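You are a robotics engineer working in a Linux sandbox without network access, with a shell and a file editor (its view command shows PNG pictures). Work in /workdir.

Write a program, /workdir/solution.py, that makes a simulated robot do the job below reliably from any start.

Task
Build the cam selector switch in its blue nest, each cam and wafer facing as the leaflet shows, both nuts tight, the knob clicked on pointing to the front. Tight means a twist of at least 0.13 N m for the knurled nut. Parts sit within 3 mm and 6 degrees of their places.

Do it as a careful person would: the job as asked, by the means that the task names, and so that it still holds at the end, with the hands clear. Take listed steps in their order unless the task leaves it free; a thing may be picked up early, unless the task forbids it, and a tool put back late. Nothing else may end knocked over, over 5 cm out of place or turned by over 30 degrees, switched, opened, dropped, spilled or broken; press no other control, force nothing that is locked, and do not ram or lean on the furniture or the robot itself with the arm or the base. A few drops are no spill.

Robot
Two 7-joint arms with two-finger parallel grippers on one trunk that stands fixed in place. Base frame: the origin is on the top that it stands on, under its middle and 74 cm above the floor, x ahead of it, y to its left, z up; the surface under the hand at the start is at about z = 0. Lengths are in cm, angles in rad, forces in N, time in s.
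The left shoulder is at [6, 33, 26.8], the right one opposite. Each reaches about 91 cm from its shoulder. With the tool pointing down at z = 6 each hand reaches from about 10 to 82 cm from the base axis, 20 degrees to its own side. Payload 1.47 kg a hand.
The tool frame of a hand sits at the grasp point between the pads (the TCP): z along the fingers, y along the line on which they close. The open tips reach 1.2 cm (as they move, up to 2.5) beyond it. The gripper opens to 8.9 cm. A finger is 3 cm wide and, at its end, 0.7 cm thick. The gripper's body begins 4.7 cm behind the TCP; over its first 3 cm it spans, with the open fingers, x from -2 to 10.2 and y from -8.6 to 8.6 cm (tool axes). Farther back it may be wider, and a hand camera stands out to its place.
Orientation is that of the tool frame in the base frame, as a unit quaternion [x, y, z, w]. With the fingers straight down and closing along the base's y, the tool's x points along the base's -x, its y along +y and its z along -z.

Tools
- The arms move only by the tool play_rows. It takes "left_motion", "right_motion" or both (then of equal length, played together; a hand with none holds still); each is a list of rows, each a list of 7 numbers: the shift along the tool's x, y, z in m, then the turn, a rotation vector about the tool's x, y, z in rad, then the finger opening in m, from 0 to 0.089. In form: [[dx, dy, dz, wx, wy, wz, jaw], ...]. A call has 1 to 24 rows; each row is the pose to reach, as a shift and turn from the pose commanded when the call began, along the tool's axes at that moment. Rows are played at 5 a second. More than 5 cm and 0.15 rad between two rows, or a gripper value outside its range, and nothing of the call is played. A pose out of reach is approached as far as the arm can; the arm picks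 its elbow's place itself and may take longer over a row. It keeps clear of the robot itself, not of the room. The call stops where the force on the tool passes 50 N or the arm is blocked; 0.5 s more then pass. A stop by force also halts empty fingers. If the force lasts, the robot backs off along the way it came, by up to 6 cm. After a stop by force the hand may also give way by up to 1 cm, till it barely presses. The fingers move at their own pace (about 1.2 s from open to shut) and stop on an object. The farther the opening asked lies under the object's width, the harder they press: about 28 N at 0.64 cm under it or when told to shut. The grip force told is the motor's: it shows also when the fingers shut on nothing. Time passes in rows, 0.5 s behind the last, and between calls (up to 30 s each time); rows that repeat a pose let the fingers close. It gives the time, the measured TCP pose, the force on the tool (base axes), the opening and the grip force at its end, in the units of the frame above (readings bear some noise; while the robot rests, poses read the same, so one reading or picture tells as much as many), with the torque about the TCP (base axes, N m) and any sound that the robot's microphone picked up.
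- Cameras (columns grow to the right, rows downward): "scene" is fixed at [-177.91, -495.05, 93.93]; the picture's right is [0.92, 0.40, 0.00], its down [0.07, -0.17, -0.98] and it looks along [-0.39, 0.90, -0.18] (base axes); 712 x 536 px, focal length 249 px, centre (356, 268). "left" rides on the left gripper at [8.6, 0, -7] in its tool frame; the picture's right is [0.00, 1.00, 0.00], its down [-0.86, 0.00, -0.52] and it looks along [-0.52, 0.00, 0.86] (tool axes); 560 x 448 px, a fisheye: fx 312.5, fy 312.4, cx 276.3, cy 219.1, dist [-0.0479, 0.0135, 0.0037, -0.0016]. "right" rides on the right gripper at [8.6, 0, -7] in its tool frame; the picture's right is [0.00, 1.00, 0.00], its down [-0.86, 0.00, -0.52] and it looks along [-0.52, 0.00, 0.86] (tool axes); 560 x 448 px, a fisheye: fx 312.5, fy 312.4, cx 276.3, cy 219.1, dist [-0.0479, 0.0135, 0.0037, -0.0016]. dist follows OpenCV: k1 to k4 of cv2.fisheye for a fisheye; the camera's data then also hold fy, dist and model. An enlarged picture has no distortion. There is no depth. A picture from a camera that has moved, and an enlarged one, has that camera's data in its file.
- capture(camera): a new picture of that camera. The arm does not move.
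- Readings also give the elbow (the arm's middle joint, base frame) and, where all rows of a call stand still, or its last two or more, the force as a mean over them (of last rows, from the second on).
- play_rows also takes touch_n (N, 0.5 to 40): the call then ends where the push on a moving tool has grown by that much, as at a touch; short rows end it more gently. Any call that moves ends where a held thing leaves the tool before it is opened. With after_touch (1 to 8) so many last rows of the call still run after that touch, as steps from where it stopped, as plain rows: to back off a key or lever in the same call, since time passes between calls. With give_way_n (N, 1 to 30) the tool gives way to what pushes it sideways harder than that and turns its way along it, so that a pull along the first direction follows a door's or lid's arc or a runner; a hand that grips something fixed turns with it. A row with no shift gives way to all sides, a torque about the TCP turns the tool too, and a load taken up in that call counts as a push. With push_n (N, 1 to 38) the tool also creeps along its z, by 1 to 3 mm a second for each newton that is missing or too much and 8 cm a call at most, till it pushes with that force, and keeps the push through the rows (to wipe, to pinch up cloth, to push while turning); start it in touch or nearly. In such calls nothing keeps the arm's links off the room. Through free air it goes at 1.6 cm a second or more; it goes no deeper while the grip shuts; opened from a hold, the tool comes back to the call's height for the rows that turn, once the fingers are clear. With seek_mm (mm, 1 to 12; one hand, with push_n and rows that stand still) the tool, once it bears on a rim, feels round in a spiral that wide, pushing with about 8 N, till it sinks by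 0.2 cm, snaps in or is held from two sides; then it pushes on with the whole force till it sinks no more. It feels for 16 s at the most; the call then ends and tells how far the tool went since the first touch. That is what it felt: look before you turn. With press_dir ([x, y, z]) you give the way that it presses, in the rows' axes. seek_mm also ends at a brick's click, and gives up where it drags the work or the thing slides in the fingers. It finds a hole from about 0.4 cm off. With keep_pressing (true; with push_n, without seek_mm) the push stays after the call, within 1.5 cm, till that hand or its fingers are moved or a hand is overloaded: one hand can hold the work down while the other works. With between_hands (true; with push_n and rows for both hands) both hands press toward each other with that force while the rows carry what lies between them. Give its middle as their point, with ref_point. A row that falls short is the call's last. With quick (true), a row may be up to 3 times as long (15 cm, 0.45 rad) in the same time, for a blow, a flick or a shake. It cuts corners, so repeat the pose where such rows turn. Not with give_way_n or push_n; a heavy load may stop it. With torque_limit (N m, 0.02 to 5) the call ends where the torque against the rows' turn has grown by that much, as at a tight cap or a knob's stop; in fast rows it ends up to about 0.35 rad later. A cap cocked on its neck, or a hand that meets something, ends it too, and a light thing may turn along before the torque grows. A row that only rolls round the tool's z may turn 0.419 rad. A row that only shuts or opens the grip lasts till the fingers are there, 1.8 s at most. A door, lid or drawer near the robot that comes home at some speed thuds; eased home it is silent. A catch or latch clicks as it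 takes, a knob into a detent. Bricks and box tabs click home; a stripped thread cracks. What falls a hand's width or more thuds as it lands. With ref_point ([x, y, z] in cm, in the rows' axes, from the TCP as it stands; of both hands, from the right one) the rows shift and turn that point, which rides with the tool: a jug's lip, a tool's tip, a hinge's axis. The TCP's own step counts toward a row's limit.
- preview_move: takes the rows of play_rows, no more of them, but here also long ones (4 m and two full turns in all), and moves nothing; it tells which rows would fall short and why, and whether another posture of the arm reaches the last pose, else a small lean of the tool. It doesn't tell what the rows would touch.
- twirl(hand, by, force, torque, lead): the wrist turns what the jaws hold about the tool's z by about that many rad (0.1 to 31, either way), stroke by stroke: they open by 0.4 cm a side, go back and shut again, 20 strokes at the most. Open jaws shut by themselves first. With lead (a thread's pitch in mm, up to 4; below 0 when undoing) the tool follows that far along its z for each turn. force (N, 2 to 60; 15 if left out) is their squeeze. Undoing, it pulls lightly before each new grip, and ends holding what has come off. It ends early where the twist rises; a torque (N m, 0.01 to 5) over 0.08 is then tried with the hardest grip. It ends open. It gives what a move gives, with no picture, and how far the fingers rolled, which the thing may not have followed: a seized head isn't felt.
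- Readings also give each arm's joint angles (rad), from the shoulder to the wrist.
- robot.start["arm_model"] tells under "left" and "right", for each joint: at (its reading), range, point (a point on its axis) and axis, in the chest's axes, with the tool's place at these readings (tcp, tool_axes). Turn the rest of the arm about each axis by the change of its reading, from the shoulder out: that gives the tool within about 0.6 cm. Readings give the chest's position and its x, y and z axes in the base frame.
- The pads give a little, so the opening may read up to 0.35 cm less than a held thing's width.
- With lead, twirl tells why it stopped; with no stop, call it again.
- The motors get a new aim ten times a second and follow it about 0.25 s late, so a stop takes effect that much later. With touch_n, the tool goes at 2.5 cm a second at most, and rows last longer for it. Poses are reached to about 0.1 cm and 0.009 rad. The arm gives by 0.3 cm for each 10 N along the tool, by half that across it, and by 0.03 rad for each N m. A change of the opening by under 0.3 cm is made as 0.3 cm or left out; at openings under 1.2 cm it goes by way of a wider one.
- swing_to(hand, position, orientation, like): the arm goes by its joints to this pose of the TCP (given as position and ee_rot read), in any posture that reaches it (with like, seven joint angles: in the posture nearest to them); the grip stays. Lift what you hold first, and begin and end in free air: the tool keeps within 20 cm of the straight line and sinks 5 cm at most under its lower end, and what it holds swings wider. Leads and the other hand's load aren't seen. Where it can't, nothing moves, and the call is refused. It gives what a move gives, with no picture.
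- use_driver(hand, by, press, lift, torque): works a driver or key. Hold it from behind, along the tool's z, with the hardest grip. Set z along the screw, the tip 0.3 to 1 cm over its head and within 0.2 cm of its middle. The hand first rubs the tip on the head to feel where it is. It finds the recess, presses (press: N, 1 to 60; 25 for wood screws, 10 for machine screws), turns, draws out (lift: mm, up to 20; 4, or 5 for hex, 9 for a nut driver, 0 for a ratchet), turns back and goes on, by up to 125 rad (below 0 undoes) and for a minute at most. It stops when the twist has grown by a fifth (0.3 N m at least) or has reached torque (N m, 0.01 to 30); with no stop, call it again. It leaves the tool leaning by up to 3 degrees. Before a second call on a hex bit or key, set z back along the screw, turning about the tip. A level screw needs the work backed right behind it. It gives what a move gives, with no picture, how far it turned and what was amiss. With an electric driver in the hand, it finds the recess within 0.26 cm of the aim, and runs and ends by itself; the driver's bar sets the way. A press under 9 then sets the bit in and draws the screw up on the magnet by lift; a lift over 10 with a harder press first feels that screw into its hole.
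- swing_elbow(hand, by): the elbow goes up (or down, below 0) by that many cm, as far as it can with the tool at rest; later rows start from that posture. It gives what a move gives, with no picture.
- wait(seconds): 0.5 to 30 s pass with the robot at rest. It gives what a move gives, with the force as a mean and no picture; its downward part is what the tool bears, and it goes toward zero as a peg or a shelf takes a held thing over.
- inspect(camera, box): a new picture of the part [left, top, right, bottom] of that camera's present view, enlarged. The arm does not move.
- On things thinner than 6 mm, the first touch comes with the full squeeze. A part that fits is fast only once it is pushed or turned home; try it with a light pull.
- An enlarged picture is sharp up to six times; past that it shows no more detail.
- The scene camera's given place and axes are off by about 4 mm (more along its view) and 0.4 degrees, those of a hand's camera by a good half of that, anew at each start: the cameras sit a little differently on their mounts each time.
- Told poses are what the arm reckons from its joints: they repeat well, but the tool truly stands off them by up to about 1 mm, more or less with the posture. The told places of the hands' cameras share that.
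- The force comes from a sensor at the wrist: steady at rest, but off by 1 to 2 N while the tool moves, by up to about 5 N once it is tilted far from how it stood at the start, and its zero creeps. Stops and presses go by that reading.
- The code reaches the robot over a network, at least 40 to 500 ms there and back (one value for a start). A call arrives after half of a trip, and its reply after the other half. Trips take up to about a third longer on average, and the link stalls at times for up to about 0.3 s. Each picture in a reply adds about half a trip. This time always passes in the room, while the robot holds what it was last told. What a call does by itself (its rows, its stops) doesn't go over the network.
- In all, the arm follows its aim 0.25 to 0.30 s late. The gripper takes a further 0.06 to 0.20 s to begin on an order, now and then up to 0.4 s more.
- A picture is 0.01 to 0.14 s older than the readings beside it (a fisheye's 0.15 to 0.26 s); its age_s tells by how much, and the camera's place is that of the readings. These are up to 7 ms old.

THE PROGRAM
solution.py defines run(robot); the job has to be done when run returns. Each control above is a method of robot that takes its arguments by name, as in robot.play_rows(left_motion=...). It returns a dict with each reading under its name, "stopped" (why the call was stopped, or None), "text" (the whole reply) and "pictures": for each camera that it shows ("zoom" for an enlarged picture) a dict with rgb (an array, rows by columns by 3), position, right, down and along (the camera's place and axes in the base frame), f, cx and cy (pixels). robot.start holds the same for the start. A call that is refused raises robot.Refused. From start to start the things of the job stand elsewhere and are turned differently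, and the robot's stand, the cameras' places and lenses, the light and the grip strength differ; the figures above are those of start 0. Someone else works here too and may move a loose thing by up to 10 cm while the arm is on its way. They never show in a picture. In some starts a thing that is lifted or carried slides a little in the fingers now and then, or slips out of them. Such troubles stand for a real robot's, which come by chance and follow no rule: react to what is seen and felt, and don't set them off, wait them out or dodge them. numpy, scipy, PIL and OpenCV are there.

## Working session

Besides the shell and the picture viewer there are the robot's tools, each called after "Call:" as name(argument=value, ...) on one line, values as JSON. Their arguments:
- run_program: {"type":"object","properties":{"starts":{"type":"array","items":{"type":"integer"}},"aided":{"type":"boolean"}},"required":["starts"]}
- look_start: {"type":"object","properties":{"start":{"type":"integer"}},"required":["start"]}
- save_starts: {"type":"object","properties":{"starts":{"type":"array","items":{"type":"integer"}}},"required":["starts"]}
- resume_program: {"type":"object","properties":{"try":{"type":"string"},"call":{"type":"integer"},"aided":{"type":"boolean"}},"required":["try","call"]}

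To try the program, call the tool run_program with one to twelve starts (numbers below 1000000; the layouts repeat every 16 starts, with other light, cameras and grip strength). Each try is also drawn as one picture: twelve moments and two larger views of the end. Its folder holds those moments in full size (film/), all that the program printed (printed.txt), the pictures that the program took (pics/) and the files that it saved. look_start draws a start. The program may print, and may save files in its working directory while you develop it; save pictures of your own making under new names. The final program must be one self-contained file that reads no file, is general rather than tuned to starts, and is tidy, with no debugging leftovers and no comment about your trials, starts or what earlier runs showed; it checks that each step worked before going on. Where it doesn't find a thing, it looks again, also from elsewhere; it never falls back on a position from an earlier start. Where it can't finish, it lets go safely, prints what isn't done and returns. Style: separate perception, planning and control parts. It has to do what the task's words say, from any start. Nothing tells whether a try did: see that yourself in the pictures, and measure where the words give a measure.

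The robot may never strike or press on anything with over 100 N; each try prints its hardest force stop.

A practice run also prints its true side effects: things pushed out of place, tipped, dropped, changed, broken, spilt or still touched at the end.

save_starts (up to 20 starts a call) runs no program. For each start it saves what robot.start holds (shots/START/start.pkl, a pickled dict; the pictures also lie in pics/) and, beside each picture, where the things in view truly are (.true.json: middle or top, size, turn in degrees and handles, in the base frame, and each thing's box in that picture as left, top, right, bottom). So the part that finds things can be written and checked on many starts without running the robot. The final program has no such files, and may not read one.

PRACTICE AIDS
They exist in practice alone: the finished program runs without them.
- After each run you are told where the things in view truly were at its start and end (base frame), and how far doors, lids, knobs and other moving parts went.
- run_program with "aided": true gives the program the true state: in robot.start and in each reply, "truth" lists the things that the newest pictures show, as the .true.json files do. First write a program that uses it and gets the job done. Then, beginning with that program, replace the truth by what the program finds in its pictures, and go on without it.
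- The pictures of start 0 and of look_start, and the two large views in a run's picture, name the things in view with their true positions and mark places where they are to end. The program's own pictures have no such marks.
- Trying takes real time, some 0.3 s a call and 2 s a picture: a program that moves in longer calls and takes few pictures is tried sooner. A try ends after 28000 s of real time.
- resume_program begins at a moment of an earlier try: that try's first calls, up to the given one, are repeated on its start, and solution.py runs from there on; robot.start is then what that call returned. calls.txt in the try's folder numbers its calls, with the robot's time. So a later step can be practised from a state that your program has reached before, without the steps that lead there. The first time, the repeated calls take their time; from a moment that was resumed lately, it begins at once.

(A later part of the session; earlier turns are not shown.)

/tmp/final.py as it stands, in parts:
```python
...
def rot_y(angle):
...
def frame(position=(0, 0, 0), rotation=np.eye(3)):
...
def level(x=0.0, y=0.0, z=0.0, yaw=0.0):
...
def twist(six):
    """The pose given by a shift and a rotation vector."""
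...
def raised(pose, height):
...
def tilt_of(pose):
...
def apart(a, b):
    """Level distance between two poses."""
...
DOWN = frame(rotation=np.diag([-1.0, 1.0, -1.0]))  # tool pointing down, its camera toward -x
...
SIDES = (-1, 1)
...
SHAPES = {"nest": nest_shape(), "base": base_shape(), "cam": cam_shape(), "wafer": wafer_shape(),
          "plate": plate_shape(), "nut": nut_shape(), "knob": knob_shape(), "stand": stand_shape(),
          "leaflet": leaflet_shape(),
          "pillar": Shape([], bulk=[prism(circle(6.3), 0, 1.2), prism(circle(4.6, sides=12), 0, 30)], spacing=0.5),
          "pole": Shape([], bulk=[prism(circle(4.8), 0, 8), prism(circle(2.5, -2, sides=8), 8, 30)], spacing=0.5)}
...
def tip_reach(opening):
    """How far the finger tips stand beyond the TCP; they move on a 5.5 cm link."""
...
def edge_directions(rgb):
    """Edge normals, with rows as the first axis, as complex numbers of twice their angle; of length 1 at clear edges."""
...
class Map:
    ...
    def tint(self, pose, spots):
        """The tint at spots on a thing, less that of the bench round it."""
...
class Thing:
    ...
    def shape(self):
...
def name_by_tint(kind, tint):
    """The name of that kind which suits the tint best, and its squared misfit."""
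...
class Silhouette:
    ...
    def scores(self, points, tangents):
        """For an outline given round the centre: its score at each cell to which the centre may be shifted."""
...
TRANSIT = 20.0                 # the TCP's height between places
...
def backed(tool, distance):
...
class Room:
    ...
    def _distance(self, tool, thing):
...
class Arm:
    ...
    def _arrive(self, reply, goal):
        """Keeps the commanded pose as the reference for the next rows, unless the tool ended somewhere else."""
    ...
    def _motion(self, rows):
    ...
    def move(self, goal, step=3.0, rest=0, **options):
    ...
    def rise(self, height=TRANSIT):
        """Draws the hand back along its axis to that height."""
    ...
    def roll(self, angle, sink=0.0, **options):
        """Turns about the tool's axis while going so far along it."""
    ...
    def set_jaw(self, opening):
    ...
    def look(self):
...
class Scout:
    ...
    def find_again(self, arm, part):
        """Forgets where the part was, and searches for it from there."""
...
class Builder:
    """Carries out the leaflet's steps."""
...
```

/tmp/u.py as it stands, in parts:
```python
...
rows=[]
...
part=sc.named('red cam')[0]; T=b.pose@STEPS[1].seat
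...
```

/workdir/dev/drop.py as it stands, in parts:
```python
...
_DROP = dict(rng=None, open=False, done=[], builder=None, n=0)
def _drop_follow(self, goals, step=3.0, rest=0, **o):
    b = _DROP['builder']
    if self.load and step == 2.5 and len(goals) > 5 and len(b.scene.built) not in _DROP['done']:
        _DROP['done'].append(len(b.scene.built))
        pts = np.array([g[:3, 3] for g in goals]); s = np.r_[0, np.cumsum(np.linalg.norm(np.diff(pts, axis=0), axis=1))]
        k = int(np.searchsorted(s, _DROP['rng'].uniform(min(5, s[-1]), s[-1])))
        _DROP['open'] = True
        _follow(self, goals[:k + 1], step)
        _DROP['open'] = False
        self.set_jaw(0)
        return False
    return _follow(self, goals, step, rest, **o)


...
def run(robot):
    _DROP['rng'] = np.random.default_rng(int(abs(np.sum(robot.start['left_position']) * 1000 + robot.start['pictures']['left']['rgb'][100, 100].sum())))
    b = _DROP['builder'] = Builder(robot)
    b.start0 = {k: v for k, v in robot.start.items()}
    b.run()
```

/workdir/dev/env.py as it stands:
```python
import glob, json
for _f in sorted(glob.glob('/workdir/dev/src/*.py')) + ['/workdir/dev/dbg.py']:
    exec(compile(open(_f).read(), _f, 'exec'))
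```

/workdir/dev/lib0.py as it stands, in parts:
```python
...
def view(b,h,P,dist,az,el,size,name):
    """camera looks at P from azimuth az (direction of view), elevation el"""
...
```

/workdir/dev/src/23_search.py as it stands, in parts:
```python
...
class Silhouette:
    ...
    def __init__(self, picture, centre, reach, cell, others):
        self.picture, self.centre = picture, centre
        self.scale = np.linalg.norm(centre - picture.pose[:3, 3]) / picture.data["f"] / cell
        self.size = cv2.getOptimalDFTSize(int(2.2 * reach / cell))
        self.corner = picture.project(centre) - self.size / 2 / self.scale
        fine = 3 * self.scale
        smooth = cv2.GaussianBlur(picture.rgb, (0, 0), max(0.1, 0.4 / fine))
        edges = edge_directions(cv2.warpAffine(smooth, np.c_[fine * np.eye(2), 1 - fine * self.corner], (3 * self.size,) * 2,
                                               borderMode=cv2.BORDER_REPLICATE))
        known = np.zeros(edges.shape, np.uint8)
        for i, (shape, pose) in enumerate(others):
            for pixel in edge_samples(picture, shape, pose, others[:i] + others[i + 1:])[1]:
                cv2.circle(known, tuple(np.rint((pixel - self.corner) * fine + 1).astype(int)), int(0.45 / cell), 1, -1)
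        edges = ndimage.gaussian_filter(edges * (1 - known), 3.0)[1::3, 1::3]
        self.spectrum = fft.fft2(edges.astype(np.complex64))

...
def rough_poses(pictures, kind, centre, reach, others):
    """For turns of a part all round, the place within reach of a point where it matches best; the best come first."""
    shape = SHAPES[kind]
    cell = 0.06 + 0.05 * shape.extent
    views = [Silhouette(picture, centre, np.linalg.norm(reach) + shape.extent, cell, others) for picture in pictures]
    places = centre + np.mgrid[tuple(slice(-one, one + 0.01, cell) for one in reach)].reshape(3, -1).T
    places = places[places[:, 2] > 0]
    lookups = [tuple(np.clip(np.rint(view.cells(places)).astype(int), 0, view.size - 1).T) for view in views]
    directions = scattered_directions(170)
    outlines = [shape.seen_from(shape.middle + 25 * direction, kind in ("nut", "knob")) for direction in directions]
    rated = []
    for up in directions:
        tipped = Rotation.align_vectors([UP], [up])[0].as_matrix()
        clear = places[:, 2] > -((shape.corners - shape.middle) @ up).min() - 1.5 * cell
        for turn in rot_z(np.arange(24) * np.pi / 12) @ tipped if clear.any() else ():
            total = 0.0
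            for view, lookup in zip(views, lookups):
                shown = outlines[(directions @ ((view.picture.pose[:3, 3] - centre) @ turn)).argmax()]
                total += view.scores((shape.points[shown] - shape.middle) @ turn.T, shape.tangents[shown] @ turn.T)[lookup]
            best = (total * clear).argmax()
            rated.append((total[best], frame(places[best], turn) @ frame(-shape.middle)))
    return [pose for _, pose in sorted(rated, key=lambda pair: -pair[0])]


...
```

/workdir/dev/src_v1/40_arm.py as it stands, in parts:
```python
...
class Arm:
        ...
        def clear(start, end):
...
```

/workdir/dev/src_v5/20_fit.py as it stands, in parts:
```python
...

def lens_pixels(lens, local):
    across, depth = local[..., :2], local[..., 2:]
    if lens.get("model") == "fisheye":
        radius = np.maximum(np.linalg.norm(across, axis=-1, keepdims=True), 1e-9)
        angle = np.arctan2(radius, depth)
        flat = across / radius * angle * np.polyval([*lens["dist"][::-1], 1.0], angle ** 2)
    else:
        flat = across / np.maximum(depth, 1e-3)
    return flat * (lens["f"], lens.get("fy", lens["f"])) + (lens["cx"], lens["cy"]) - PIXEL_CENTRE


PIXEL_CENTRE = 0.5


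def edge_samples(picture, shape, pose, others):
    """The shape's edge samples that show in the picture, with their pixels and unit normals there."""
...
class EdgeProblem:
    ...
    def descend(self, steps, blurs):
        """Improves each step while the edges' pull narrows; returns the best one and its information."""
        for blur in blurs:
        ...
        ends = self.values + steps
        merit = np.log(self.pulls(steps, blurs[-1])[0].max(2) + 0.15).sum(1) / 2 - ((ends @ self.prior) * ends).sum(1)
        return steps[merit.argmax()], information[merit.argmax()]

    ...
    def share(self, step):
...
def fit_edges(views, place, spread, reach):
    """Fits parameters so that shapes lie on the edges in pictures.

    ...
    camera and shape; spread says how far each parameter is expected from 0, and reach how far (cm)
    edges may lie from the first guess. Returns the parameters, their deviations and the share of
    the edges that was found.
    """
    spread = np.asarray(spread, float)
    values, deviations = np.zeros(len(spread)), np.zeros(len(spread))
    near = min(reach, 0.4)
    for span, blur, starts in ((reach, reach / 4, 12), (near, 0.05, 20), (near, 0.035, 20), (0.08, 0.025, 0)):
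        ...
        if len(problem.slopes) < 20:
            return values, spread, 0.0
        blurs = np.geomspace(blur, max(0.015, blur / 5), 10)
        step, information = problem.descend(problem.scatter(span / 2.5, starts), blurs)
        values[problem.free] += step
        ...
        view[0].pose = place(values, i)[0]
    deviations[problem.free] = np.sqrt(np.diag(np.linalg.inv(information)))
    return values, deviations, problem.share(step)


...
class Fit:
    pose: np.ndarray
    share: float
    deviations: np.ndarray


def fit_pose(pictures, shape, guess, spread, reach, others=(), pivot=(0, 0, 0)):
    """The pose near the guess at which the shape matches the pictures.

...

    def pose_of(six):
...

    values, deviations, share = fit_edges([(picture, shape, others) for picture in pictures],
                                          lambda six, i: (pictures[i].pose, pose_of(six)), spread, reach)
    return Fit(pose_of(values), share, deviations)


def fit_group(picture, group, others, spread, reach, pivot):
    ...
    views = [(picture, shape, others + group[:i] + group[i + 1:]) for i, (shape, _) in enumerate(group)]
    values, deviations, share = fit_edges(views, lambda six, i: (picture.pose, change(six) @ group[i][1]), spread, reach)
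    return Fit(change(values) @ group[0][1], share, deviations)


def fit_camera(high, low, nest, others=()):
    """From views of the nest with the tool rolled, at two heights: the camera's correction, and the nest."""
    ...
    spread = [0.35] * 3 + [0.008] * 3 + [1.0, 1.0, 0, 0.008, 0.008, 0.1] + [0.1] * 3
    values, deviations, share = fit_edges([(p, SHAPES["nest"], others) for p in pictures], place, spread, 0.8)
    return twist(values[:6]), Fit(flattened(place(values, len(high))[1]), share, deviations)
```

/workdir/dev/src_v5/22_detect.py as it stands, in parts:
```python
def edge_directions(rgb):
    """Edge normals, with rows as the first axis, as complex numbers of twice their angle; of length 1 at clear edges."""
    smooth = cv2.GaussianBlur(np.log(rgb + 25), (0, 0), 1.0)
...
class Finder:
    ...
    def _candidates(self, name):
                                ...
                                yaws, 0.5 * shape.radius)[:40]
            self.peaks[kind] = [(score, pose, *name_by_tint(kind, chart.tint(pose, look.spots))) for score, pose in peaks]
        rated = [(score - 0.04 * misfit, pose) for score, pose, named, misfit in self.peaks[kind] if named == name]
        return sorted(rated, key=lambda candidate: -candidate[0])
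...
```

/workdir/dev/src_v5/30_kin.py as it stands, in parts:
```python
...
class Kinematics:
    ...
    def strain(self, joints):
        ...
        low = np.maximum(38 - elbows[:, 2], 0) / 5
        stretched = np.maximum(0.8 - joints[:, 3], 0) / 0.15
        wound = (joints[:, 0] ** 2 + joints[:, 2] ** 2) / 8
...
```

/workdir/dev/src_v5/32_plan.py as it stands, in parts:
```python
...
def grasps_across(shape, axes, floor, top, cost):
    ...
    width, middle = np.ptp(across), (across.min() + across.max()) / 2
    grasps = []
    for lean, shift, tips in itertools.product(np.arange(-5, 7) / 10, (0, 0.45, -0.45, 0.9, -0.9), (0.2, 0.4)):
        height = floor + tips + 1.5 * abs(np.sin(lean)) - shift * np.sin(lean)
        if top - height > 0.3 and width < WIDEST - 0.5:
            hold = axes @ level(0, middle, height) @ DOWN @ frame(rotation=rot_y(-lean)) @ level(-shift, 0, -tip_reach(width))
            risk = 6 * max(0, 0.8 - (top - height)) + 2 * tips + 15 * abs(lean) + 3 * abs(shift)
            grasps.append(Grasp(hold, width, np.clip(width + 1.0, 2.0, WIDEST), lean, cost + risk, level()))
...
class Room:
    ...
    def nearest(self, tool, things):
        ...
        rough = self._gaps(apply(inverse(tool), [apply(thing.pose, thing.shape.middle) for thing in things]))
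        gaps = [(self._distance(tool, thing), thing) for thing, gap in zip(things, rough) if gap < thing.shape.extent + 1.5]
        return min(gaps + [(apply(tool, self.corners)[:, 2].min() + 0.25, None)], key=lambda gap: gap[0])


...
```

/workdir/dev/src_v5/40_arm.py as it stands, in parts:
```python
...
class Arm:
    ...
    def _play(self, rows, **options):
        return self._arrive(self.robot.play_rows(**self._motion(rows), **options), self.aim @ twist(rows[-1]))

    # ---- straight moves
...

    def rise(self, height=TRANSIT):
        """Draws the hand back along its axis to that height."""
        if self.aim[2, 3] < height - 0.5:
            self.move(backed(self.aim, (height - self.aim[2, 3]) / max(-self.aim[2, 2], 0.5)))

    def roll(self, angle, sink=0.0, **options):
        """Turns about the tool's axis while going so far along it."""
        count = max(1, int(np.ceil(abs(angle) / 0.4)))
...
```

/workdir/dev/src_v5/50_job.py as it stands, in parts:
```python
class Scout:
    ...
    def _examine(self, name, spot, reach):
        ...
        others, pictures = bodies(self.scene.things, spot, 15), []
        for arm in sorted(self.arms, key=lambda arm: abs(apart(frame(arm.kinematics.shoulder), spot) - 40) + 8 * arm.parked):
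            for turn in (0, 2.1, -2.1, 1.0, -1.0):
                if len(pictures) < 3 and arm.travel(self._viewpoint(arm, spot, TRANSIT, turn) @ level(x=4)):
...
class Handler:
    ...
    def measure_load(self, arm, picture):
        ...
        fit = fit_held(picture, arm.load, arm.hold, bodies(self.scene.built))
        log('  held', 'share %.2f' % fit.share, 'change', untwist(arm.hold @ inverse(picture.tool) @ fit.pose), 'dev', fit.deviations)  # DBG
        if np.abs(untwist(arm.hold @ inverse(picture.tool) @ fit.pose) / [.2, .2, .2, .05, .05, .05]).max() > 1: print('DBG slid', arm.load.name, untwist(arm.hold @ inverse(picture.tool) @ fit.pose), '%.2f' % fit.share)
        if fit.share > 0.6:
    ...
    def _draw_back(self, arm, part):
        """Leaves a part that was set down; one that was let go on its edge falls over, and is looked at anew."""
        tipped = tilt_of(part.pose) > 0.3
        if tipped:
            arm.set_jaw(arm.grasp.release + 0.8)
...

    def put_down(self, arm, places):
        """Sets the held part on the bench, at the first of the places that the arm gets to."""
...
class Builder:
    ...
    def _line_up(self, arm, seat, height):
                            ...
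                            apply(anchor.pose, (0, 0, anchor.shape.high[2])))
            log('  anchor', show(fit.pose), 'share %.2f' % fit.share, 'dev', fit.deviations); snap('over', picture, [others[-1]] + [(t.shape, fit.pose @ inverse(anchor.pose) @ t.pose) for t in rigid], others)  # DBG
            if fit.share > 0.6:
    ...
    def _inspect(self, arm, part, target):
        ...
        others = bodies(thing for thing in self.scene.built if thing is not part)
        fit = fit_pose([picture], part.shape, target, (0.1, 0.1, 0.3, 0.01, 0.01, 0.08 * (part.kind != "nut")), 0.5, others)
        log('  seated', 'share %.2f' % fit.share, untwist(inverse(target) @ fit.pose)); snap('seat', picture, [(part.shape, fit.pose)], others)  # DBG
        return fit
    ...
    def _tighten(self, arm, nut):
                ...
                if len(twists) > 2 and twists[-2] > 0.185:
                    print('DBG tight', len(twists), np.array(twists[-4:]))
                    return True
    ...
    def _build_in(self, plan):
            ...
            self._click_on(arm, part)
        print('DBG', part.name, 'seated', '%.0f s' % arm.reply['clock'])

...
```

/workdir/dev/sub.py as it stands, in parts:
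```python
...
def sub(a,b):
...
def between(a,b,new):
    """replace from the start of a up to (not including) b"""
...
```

```bash
cd /workdir; cat > /tmp/e.py <<'EOF'
exec(open('/workdir/dev/sub.py').read())
# no deviations
sub('''returns the best one and its information."""''', '''returns the best one."""''')
sub('''        return steps[merit.argmax()], information[merit.argmax()]''', '''        return steps[merit.argmax()]''')
sub('''    edges may lie from the first guess. Returns the parameters, their deviations and the share of
    the edges that was found.
''', '''    edges may lie from the first guess. Returns the parameters and the share of the edges that was found.
''')
sub('''    values, deviations = np.zeros(len(spread)), np.zeros(len(spread))
''', '''    values = np.zeros(len(spread))
''')
sub('''            return values, spread, 0.0''', '''            return values, 0.0''')
sub('''        step, information = problem.descend(''', '''        step = problem.descend(''')
sub('''    deviations[problem.free] = np.sqrt(np.diag(np.linalg.inv(information)))
    return values, deviations, problem.share(step)''', '''    return values, problem.share(step)''')
sub('''    pose: np.ndarray
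    share: float
    deviations: np.ndarray
''', '''    pose: np.ndarray
    share: float               # of the shape's edges, how many were found there
''')
sub('''    values, deviations, share = fit_edges([(picture, shape, others) for picture in pictures],
                                          lambda six, i: (pictures[i].pose, pose_of(six)), spread, reach)
    return Fit(pose_of(values), share, deviations)''', '''    values, share = fit_edges([(picture, shape, others) for picture in pictures],
                              lambda six, i: (pictures[i].pose, pose_of(six)), spread, reach)
    return Fit(pose_of(values), share)''')
sub('''    values, deviations, share = fit_edges(views,''', '''    values, share = fit_edges(views,''')
sub('''group[0][1], share, deviations)''', '''group[0][1], share)''')
sub('''    values, deviations, share = fit_edges([(p, SHAPES["nest"], others) for p in pictures], place, spread, 0.8)''',
    '''    values, share = fit_edges([(picture, SHAPES["nest"], ()) for picture in pictures], place, spread, 0.8)''')
sub('''def fit_camera(high, low, nest, others=()):''', '''def fit_camera(high, low, nest):''')
sub('''[1]), share, deviations)''', '''[1]), share)''')
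sub(''', 'dev', fit.deviations)  # DBG''', ''')  # DBG''')
sub(''', 'dev', fit.deviations); snap''', '''); snap''')
# order
sub('''

PIXEL_CENTRE = 0.5
''', '')
sub('''(lens["cx"], lens["cy"]) - PIXEL_CENTRE
''', '''(lens["cx"] - 0.5, lens["cy"] - 0.5)
''')
sub('''def lens_pixels(lens, local):
''', '''def lens_pixels(lens, local):
    """Where points given in a camera's frame show; whole numbers are the pixels' middles."""
''')
# long lines
sub('''    """Edge normals, with rows as the first axis, as complex numbers of twice their angle; of length 1 at clear edges."""''',
    '''    """Edge normals, rows being the first axis, as complex numbers of twice their angle; of length 1 where clear."""''')
sub('''            self.peaks[kind] = [(score, pose, *name_by_tint(kind, chart.tint(pose, look.spots))) for score, pose in peaks]''',
    '''            self.peaks[kind] = [(score, pose, *name_by_tint(kind, chart.tint(pose, look.spots)))
                                for score, pose in peaks]''')
sub('''        edges = edge_directions(cv2.warpAffine(smooth, np.c_[fine * np.eye(2), 1 - fine * self.corner], (3 * self.size,) * 2,
                                               borderMode=cv2.BORDER_REPLICATE))
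''', '''        cut = np.c_[fine * np.eye(2), 1 - fine * self.corner]
        edges = edge_directions(cv2.warpAffine(smooth, cut, (3 * self.size,) * 2, borderMode=cv2.BORDER_REPLICATE))
''')
sub('''                total += view.scores((shape.points[shown] - shape.middle) @ turn.T, shape.tangents[shown] @ turn.T)[lookup]
''', '''                points, tangents = shape.points[shown] - shape.middle, shape.tangents[shown]
                total += view.scores(points @ turn.T, tangents @ turn.T)[lookup]
''')
sub('''            hold = axes @ level(0, middle, height) @ DOWN @ frame(rotation=rot_y(-lean)) @ level(-shift, 0, -tip_reach(width))
''', '''            hold = (axes @ level(0, middle, height) @ DOWN @ frame(rotation=rot_y(-lean))
                    @ level(-shift, 0, -tip_reach(width)))
''')
sub('''        gaps = [(self._distance(tool, thing), thing) for thing, gap in zip(things, rough) if gap < thing.shape.extent + 1.5]
''', '''        gaps = [(self._distance(tool, thing), thing) for thing, gap in zip(things, rough)
                if gap < thing.shape.extent + 1.5]
''')
sub('''    grasps = []
    for closing, cost in [(side * closing, cost) for closing, cost in closings for side in SIDES if abs(closing @ up) < 0.6]:
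''', '''    closings = [(side * closing, cost) for closing, cost in closings for side in SIDES if abs(closing @ up) < 0.6]
    grasps = []
    for closing, cost in closings:
''')
sub('''        for arm in sorted(self.arms, key=lambda arm: abs(apart(frame(arm.kinematics.shoulder), spot) - 40) + 8 * arm.parked):
''', '''        unease = {arm: abs(apart(frame(arm.kinematics.shoulder), spot) - 40) + 8 * arm.parked for arm in self.arms}
        for arm in sorted(unease, key=unease.get):
''')
sub('''        fit = fit_pose([picture], part.shape, target, (0.1, 0.1, 0.3, 0.01, 0.01, 0.08 * (part.kind != "nut")), 0.5, others)
''', '''        spread = (0.1, 0.1, 0.3, 0.01, 0.01, 0.08 * (part.kind != "nut"))
        fit = fit_pose([picture], part.shape, target, spread, 0.5, others)
''')
EOF
python3 /tmp/e.py; grep -n -B3 -A12 'def lens_pixels' dev/src/20_fit.py; grep -n 'not get to\|out of reach\|no route\|refused\|NOT ARR' runs/050*/log.txt | cut -c1-260 | head -40
```

```text
42-        return shown
43-
44-
45:def lens_pixels(lens, local):
46-    """Where points given in a camera's frame show; whole numbers are the pixels' middles."""
47-    across, depth = local[..., :2], local[..., 2:]
48-    if lens.get("model") == "fisheye":
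49-        radius = np.maximum(np.linalg.norm(across, axis=-1, keepdims=True), 1e-9)
50-        angle = np.arctan2(radius, depth)
51-        flat = across / radius * angle * np.polyval([*lens["dist"][::-1], 1.0], angle ** 2)
52-    else:
53-        flat = across / np.maximum(depth, 1e-3)
54-    return flat * (lens["f"], lens.get("fy", lens["f"])) + (lens["cx"] - 0.5, lens["cy"] - 0.5)
55-
56-
57-def edge_samples(picture, shape, pose, others):
runs/050_start100/log.txt:398:     l t 549.9 [28.550 -28.110 16.010 | yaw 125.12 tilt 6.56 -10.85] miss [-0.162  0.009  4.128] F [-0.4 -0.1  0.3] Mz -0.01 gap 0.0 NOT ARRIVED clock: 549.9 | left_position: [28.55, -28.11, 16.01] | left_ee_rot: [0.882, -0.458, -
runs/050_start100/log.txt:400:     l t 553.0 [28.610 -28.070 16.270 | yaw 125.12 tilt 6.51 -10.70] miss [-0.056 -0.076  3.839] F [-0.6 -0.3  0.2] Mz -0.02 gap 8.87 NOT ARRIVED clock: 553.0 | left_position: [28.61, -28.07, 16.27] | left_ee_rot: [0.882, -0.458, 
runs/050_start100/log.txt:401:     no route [ 1.169  1.216  0.216  0.293 -0.155  1.852  0.281] [ 1.082  0.449  0.195  1.331 -0.086  1.37   0.95 ] None
runs/050_start100/log.txt:402:     no route [ 1.169  1.216  0.216  0.293 -0.155  1.852  0.281] [ 1.626  0.497 -0.559  1.326  0.26   1.391  0.75 ] None
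runs/050_start102/log.txt:117:     no route [-1.365  0.351 -0.045  1.501  0.017  1.292 -0.014] [-0.258  0.922  2.045  2.436 -0.481  1.846  0.6  ] None
runs/050_start102/log.txt:118:TROUBLE the right arm did not get to the red cam
runs/050_start96/log.txt:730:     no route [ 2.334 -1.306 -2.353  0.471 -0.021  2.475 -2.321] [ 0.211 -0.733 -0.     2.538 -0.     1.337 -0.9  ] None
runs/050_start97/log.txt:441:TROUBLE the blue cam is out of reach
```

```bash
cd /workdir; sed -n 385,412p runs/050_start100/log.txt | cut -c1-420; echo; sed -n 712,745p runs/050_start96/log.txt | cut -c1-200; echo; sed -n 436,470p runs/050_start97/log.txt | cut -c1-200 | grep -v 'swing\|  [lr] t '
```

```text
     l t 532.4 [30.480 -18.030 20.000 | yaw -89.11 tilt 0.16 0.00] miss [-0.022  0.018 -0.   ] F [-0.4  0.2  0.4] Mz 0.01 gap 2.36 
     swing [ 1.008  0.827  0.289  0.924 -0.104  1.498  0.25 ] off 0.02
     l t 536.1 [30.330 -27.570 19.970 | yaw 124.20 tilt 7.32 -2.06] miss [ 0.008 -0.03   0.027] F [-0.4  0.1  0.4] Mz 0.01 gap 2.36 
     l t 538.0 [28.610 -27.000 7.580 | yaw 124.15 tilt 7.51 -2.43] miss [-0.08   0.025  0.008] F [-0.6 -0.1  0.1] Mz 0.01 gap 2.36 
  lying [27.329 -26.126 1.228 | yaw 49.99 tilt 0.05 -1.92] share 0.98
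     snap s030_pick
     l t 539.6 [28.430 -27.850 6.810 | yaw 125.22 tilt 6.86 -11.25] miss [ 0.017 -0.017  0.023] F [-0.3  0.1 -0.1] Mz 0.01 gap 2.36 
     l t 542.1 [28.130 -27.430 4.690 | yaw 125.22 tilt 6.72 -11.05] miss [-0.007  0.027 -0.296] F [-0.9  0.   4.7] Mz 0.01 gap 2.36 
     l t 543.5 [28.200 -27.440 4.720 | yaw 125.12 tilt 6.40 -10.90] miss [ 0.034 -0.025 -0.335] F [ 0.1 -0.7  5.2] Mz -0.07 gap 1.36 
     l t 545.3 [28.130 -27.320 7.300 | yaw 125.12 tilt 6.60 -11.00] miss [-0.006 -0.029  0.106] F [-0.5  0.3 -2.1] Mz -0.03 gap 1.33 
     l t 546.4 [28.150 -27.410 11.730 | yaw 125.22 tilt 6.57 -10.85] miss [ 25.21   17.979 -10.23 ] F [-0.5 -0.4  0.6] Mz -0.02 gap 0.0 stopped in row 2 (left hand): the held thing left the tool; the commanded pose is now the measured one
     l t 548.8 [28.150 -27.400 11.710 | yaw 125.22 tilt 6.72 -11.05] miss [-0.004 -0.005  0.021] F [-0.3 -0.2  0.6] Mz 0.0 gap 0.0 
TROUBLE the plate slipped out of the fingers
     l t 549.9 [28.550 -28.110 16.010 | yaw 125.12 tilt 6.56 -10.85] miss [-0.162  0.009  4.128] F [-0.4 -0.1  0.3] Mz -0.01 gap 0.0 NOT ARRIVED clock: 549.9 | left_position: [28.55, -28.11, 16.01] | left_ee_rot: [0.882, -0.458, -0.095, -0.058] | left_force: [-0.4, -0.1, 0.3] | left_moment: [0.01, -0.07, -0.01] | left_finger_gap: 0.0 | left_grasp_force: 2
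     l t 552.0 [28.630 -28.140 15.960 | yaw 125.12 tilt 6.51 -10.70] miss [ 0.08  -0.048  0.034] F [-0.4 -0.4  0.3] Mz -0.01 gap 8.87 
     l t 553.0 [28.610 -28.070 16.270 | yaw 125.12 tilt 6.51 -10.70] miss [-0.056 -0.076  3.839] F [-0.6 -0.3  0.2] Mz -0.02 gap 8.87 NOT ARRIVED clock: 553.0 | left_position: [28.61, -28.07, 16.27] | left_ee_rot: [0.882, -0.458, -0.094, -0.057] | left_force: [-0.6, -0.3, 0.2] | left_moment: [0.05, -0.1, -0.02] | left_finger_gap: 8.87 | left_grasp_force: 0
     no route [ 1.169  1.216  0.216  0.293 -0.155  1.852  0.281] [ 1.082  0.449  0.195  1.331 -0.086  1.37   0.95 ] None
     no route [ 1.169  1.216  0.216  0.293 -0.155  1.852  0.281] [ 1.626  0.497 -0.559  1.326  0.26   1.391  0.75 ] None
     swing [ 0.632  0.586  0.871  1.315 -0.441  1.436  1.15 ] off 0.04
     l t 555.0 [26.320 -23.380 27.040 | yaw 161.36 tilt -0.24 -0.08] miss [-0.026 -0.045 -0.04 ] F [-0.4 -0.1  0.6] Mz 0.0 gap 8.87 
     l t 555.8 [26.340 -23.400 27.010 | yaw 161.24 tilt -0.04 -0.23] miss [-0.001 -0.032 -0.01 ] F [-0.4 -0.4  0.5] Mz 0.0 gap 8.87 
     swing [-0.    -0.45   0.     2.3    0.     1.292  0.   ] off 0.0
     l t 558.1 [40.580 33.060 28.810 | yaw 179.66 tilt -0.11 0.11] miss [-0.062 -0.04  -0.022] F [-0.3 -0.2  0.4] Mz 0.01 gap 8.87 
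     swing [ 0.946  0.467  0.383  1.329 -0.172  1.378 -0.8  ] off 0.01
     l t 560.8 [26.440 -23.380 26.990 | yaw 58.31 tilt -0.06 0.10] miss [-0.101 -0.067  0.01 ] F [-0.6 -0.2  0.4] Mz 0.01 gap 8.87 
     l t 562.4 [26.330 -23.380 26.960 | yaw 58.31 tilt -0.06 0.10] miss [-0.043  0.027  0.04 ] F [-0.6 -0.3  0.5] Mz 0.01 gap 8.87 
   still there nut [36.231 -29.019 0.003 | yaw 0.00 tilt 0.00 0.00] 1.00
   still there nut [30.431 -35.995 0.006 | yaw 0.00 tilt 0.00 0.00] 1.00

  examined knob [21.920 -25.310 1.500 | yaw 0.00 tilt 0.00 0.00] (np.float64(2.5508377907650637), np.float64(2.5508377907650637), 2.0) 3 -> ('[21.874 -25.287 2.036 | yaw -59.53 tilt -0.15 0.57]', arra
PICK knob right [21.874 -25.287 2.036 | yaw -59.53 tilt -0.15 0.57] hold [-0.272 1.720 -1.017 | yaw 99.00 tilt 5.05 -31.90] lean 0.6 cost 2.4
     r t 1079.9 [29.970 -25.300 19.950 | yaw 85.54 tilt -0.16 0.01] miss [0.063 0.033 0.05 ] F [-0.2  0.9 -0.4] Mz 0.02 gap 4.48 
     swing [-0.808  0.016  1.226  2.119  0.004  1.617  0.05 ] off 0.17
     r t 1083.0 [34.240 -20.200 20.020 | yaw -158.77 tilt 29.92 12.18] miss [ 0.014 -0.025 -0.034] F [-0.4  0.2 -0.1] Mz 0.05 gap 4.48 
     r t 1085.4 [25.260 -23.850 5.950 | yaw -158.89 tilt 29.91 12.26] miss [-0.041 -0.058  0.014] F [0.  0.3 0.2] Mz 0.04 gap 4.48 
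  lying [21.916 -25.247 2.041 | yaw -59.57 tilt -0.76 -0.02] share 1.00
     snap s066_pick
     r t 1087.1 [24.800 -24.150 5.190 | yaw -158.81 tilt 29.46 11.87] miss [-0.037  0.047 -0.009] F [-0.4  0.2  0.3] Mz 0.04 gap 4.48 
     r t 1089.7 [23.580 -24.600 3.110 | yaw -158.81 tilt 29.58 11.78] miss [ 0.03   0.01  -0.057] F [-0.2  0.5  0.5] Mz 0.06 gap 4.48 
     r t 1091.4 [23.500 -24.590 3.090 | yaw -158.81 tilt 29.37 11.86] miss [-0.018 -0.028 -0.002] F [0.1 0.7 0.4] Mz 0.07 gap 3.55 
     r t 1093.4 [23.540 -24.540 6.100 | yaw -158.81 tilt 29.40 11.75] miss [ 0.023 -0.06  -0.041] F [ 0.   0.3 -0.3] Mz 0.05 gap 3.55 
     r t 1099.5 [32.530 -28.550 6.730 | yaw -54.54 tilt 30.82 -42.61] miss [ 0.883 -0.337  0.467] F [0.2 1.2 1.1] Mz 0.14 gap 0.0 stopped in row 21 (right hand): the held thing left the tool; the comm
     r t 1102.1 [32.550 -28.550 6.710 | yaw -54.60 tilt 30.79 -42.53] miss [-0.023  0.016 -0.003] F [0.7 1.2 1.3] Mz 0.2 gap 0.0 
TROUBLE the knob slipped out of the fingers
     r t 1104.7 [46.820 -48.280 17.180 | yaw -54.66 tilt 30.72 -42.63] miss [-0.08   0.013  0.032] F [0.3 1.2 1. ] Mz 0.16 gap 0.0 
     r t 1106.8 [46.790 -48.250 17.250 | yaw -54.54 tilt 30.83 -42.54] miss [0.001 0.006 0.043] F [0.1 1.2 1.2] Mz 0.13 gap 8.83 
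     r t 1108.8 [49.630 -52.300 19.400 | yaw -54.54 tilt 30.60 -42.73] miss [ 0.01  -0.067  0.117] F [0.3 1.1 1.5] Mz 0.17 gap 8.83 
     no route [ 2.334 -1.306 -2.353  0.471 -0.021  2.475 -2.321] [ 0.211 -0.733 -0.     2.538 -0.     1.337 -0.9  ] None
     swing [ 0.815 -0.828 -0.442  2.524 -0.325  1.405 -0.55 ] off 0.01
     r t 1112.0 [32.430 -27.320 27.020 | yaw -116.24 tilt 0.16 -0.04] miss [ 0.024  0.008 -0.02 ] F [ 0.   0.8 -0.4] Mz 0.02 gap 8.83 
     r t 1113.0 [32.440 -27.340 27.010 | yaw -116.24 tilt 0.12 -0.19] miss [ 0.011  0.026 -0.01 ] F [-0.1  1.  -0.4] Mz 0.01 gap 8.83 
     swing [ 0.211 -0.733 -0.     2.538 -0.     1.337  0.9  ] off 0.0
     r t 1116.0 [32.410 -27.340 27.010 | yaw 140.38 tilt 0.00 0.00] miss [-0.     0.003 -0.01 ] F [-0.3  1.  -0.4] Mz 0.02 gap 8.83 
     r t 1116.9 [32.400 -27.330 27.020 | yaw 140.59 tilt 0.00 0.00] miss [-0.014  0.001 -0.02 ] F [-0.2  1.1 -0.7] Mz 0.02 gap 8.83 
   candidate knob 0.49 0.99 [32.260 -30.356 0.010 | yaw -143.24 tilt 0.00 0.00]
  spots ['[32.237 -30.326 0.000 | yaw 0.00 tilt 0.00 0.00]'] [('0.91', '[32.264 -30.727 0.000 | yaw 0.00 tilt 0.00 0.00]')]
     snap s067_around
     snap s068_around
     snap s069_around
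     swing [ 0.101 -0.529  0.     2.612  0.     1.058  0.   ] off 0.0
     r t 1120.8 [36.850 -29.860 20.000 | yaw -174.04 tilt 0.23 -0.10] miss [-0.002  0.002  0.   ] F [-0.1  1.1 -0.7] Mz 0.01 gap 8.83 
     r t 1121.7 [36.820 -29.830 20.010 | yaw -174.16 tilt 0.12 -0.11] miss [-0.028 -0.031 -0.01 ] F [-0.2  1.1 -0.4] Mz 0.02 gap 8.83 
     swing [ 0.258 -0.78  -0.018  2.763 -0.014  1.158 -1.95 ] off 0.0

  seated share 0.95 [-0.04   0.004  0.063 -0.005  0.004  0.   ]
     snap s049_seat
TROUBLE the blue cam is out of reach
   still there plate [42.366 -16.923 0.048 | yaw 112.23 tilt 0.00 0.00] 0.92
   still there green cam [27.294 -41.347 0.020 | yaw 53.32 tilt 0.00 0.00] 0.99
   still there knob [41.018 -53.600 0.009 | yaw -114.15 tilt 0.00 0.00] 1.00
   still there nut [26.331 -35.082 0.010 | yaw 0.00 tilt 0.00 0.00] 1.00
   still there nut [34.533 -25.720 -0.013 | yaw 0.00 tilt 0.00 0.00] 1.00
   candidate blue cam 0.79 0.98 [13.039 -45.115 -0.009 | yaw -73.85 tilt 0.00 0.00]
  spots ['[13.133 -45.438 0.000 | yaw 0.00 tilt 0.00 0.00]'] [('0.89', '[12.797 -45.091 0.000 | yaw 0.00 tilt 0.00 0.00]'), ('0.05', '[27.547 -29.091 0.000 | yaw 0.00 tilt 0.00 0.00]'), ('0.13', '[28.
     snap s050_around
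     snap s051_around
     snap s052_around
  twins [(0.97, 403.0), (0.97, 385.0), (0.66, 173.0), (0.64, 161.0)]
     snap s053_examine
```

```bash
cd /workdir; cat > /tmp/e.py <<'EOF'
exec(open('/workdir/dev/sub.py').read())
between('''    def rise(self, height=TRANSIT):''', '''    def roll(self''', '''    def rise(self, height=TRANSIT):
        """Draws the hand back along its axis to that height; straight up if it leans far."""
        climb, steepness = height - self.aim[2, 3], -self.aim[2, 2]
        if climb > 0.5:
            self.move(backed(self.aim, climb / steepness) if steepness > 0.8 else raised(self.aim, climb))

''')
between('''        tipped = tilt_of(part.pose) > 0.3
''', '''    def put_down''', '''        if tilt_of(part.pose) > 0.3:
            arm.set_jaw(arm.grasp.release + 0.8)
            arm.move(backed(arm.aim, 4), step=0.4)
            self.scout.find_again(arm, part)
        arm.rise()

''')
sub('''np.maximum(0.8 - joints[:, 3], 0) / 0.15''', '''np.maximum(1.15 - joints[:, 3], 0) / 0.2''')
sub('''        return self._arrive(self.robot.play_rows(**self._motion(rows), **options), self.aim @ twist(rows[-1]))
''', '''        try:
            reply = self.robot.play_rows(**self._motion(rows), **options)
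        except self.robot.Refused as refusal:
            print('DBG refused', refusal)
            self.stopped = str(refusal)
            return False
        return self._arrive(reply, self.aim @ twist(rows[-1]))
''')
EOF
python3 /tmp/e.py; cat > dev/tilts.py <<'EOF'


_run0 = run


def run(robot):
    _run0(robot)
    truth = robot.capture(camera='left').get('truth')
    if truth:
        for t in truth['things'] if isinstance(truth, dict) else truth:
            if t.get('tilt', 0) > 3: print('DBG tilted', t['name'], t['centre'], t['tilt'])
EOF
cat > dev/seattilt.py <<'EOF'


_inspect0 = Builder._inspect


def _inspect_truth(self, arm, part, target):
    fit = _inspect0(self, arm, part, target)
    truth = arm.robot.capture(camera=arm.hand).get('truth')
    if truth:
        for t in truth['things'] if isinstance(truth, dict) else truth:
            if t.get('tilt', 0) > 5 and 'leaflet' not in t['name'] and np.hypot(*(t['centre'][:2] - target[:2, 3])) < 5: print('DBG tilted', t['name'], t['centre'], t['tilt'])
    return fit


Builder._inspect = _inspect_truth
EOF
cat dev/test_plan.py | head -30; grep -n "len(rows) < 24" dev/drop.py
```

```text
exec(open('/workdir/dev/env.py').read())
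import time, sys
start=_pk.load(open('/workdir/shots/0/start.pkl','rb'))
class A: pass
arms=[]
for h in ('left','right'):
    a=A(); a.hand=h; a.kinematics=Kinematics(start,h); a.joints=np.array(start[h+'_joint angles']); a.parked=False; arms.append(a)
def scene(s):
    sc=Scene([a.kinematics.shoulder for a in arms]); sc.fixed=[]
    for n,k,p,f in _pk.load(open('/workdir/dev/scene%d.pkl'%s,'rb')):
        if k=='pillar' and abs(p[1,3])<1: n=k='pole'
        if k=='plate' and p[2,3]<0: p=level(*p[:2,3],0,yaw_of(p))
        (sc.fixed if f else sc.loose).append(Thing(n,k,p))
    for t in sc.loose:
        if tilt_of(t.pose)<0.06: t.pose=level(*t.pose[:2,3],t.pose[2,3]*(t.kind=='plate'),yaw_of(t.pose))
    return sc
if __name__=='__main__':
  for s in map(int,sys.argv[1:]):
    sc=scene(s); P=Planner(sc,arms); print('start',s)
    for step in STEPS:
        anchor=sc.built[0] if sc.built else sc.named('nest')[0]
        targets=[anchor.pose@step.seat@level(yaw=2*np.pi*k/step.turns) for k in range(step.turns)]
        part=sorted([t for t in sc.loose if t.name==step.name], key=lambda p: apart(p.pose,anchor.pose))[0]
        nut=part.kind=='nut'
        t=time.time(); plan=P.transfer(part,targets,14,0.0 if nut else 0.25,nut); tag=''
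        on=P.lying_on(part,targets[0])
        if on: print('   lying on', [t.name for t in on])
        if plan is None:
            plan=P.relocation(part); tag="RELOCATE "+(plan.part.name if plan else "")
        if plan:
24:    if _DROP['open'] and len(rows) < 24:
```

```bash
cd /workdir; python3 - <<'EOF'
s = open('dev/drop.py').read()
s = s.replace("if self.load and step == 2.5", "if _DROP.get('on') and self.load and step == 2.5")
s = s.replace("    b = _DROP['builder'] = Builder(robot)\n", "    _DROP['on'] = bool(robot.start.get('truth'))\n    b = _DROP['builder'] = Builder(robot)\n")
open('dev/drop.py', 'w').write(s)
EOF
sed -i "s/print('DBG tight'/log('DBG tight'/; s/print('DBG', part.name, 'seated'/log('DBG', part.name, 'seated'/; s/print('DBG slid'/log('DBG slid'/" dev/src/50_job.py; dev/build.sh dev/drop.py dev/seattilt.py
```

```text
2293 solution.py
```

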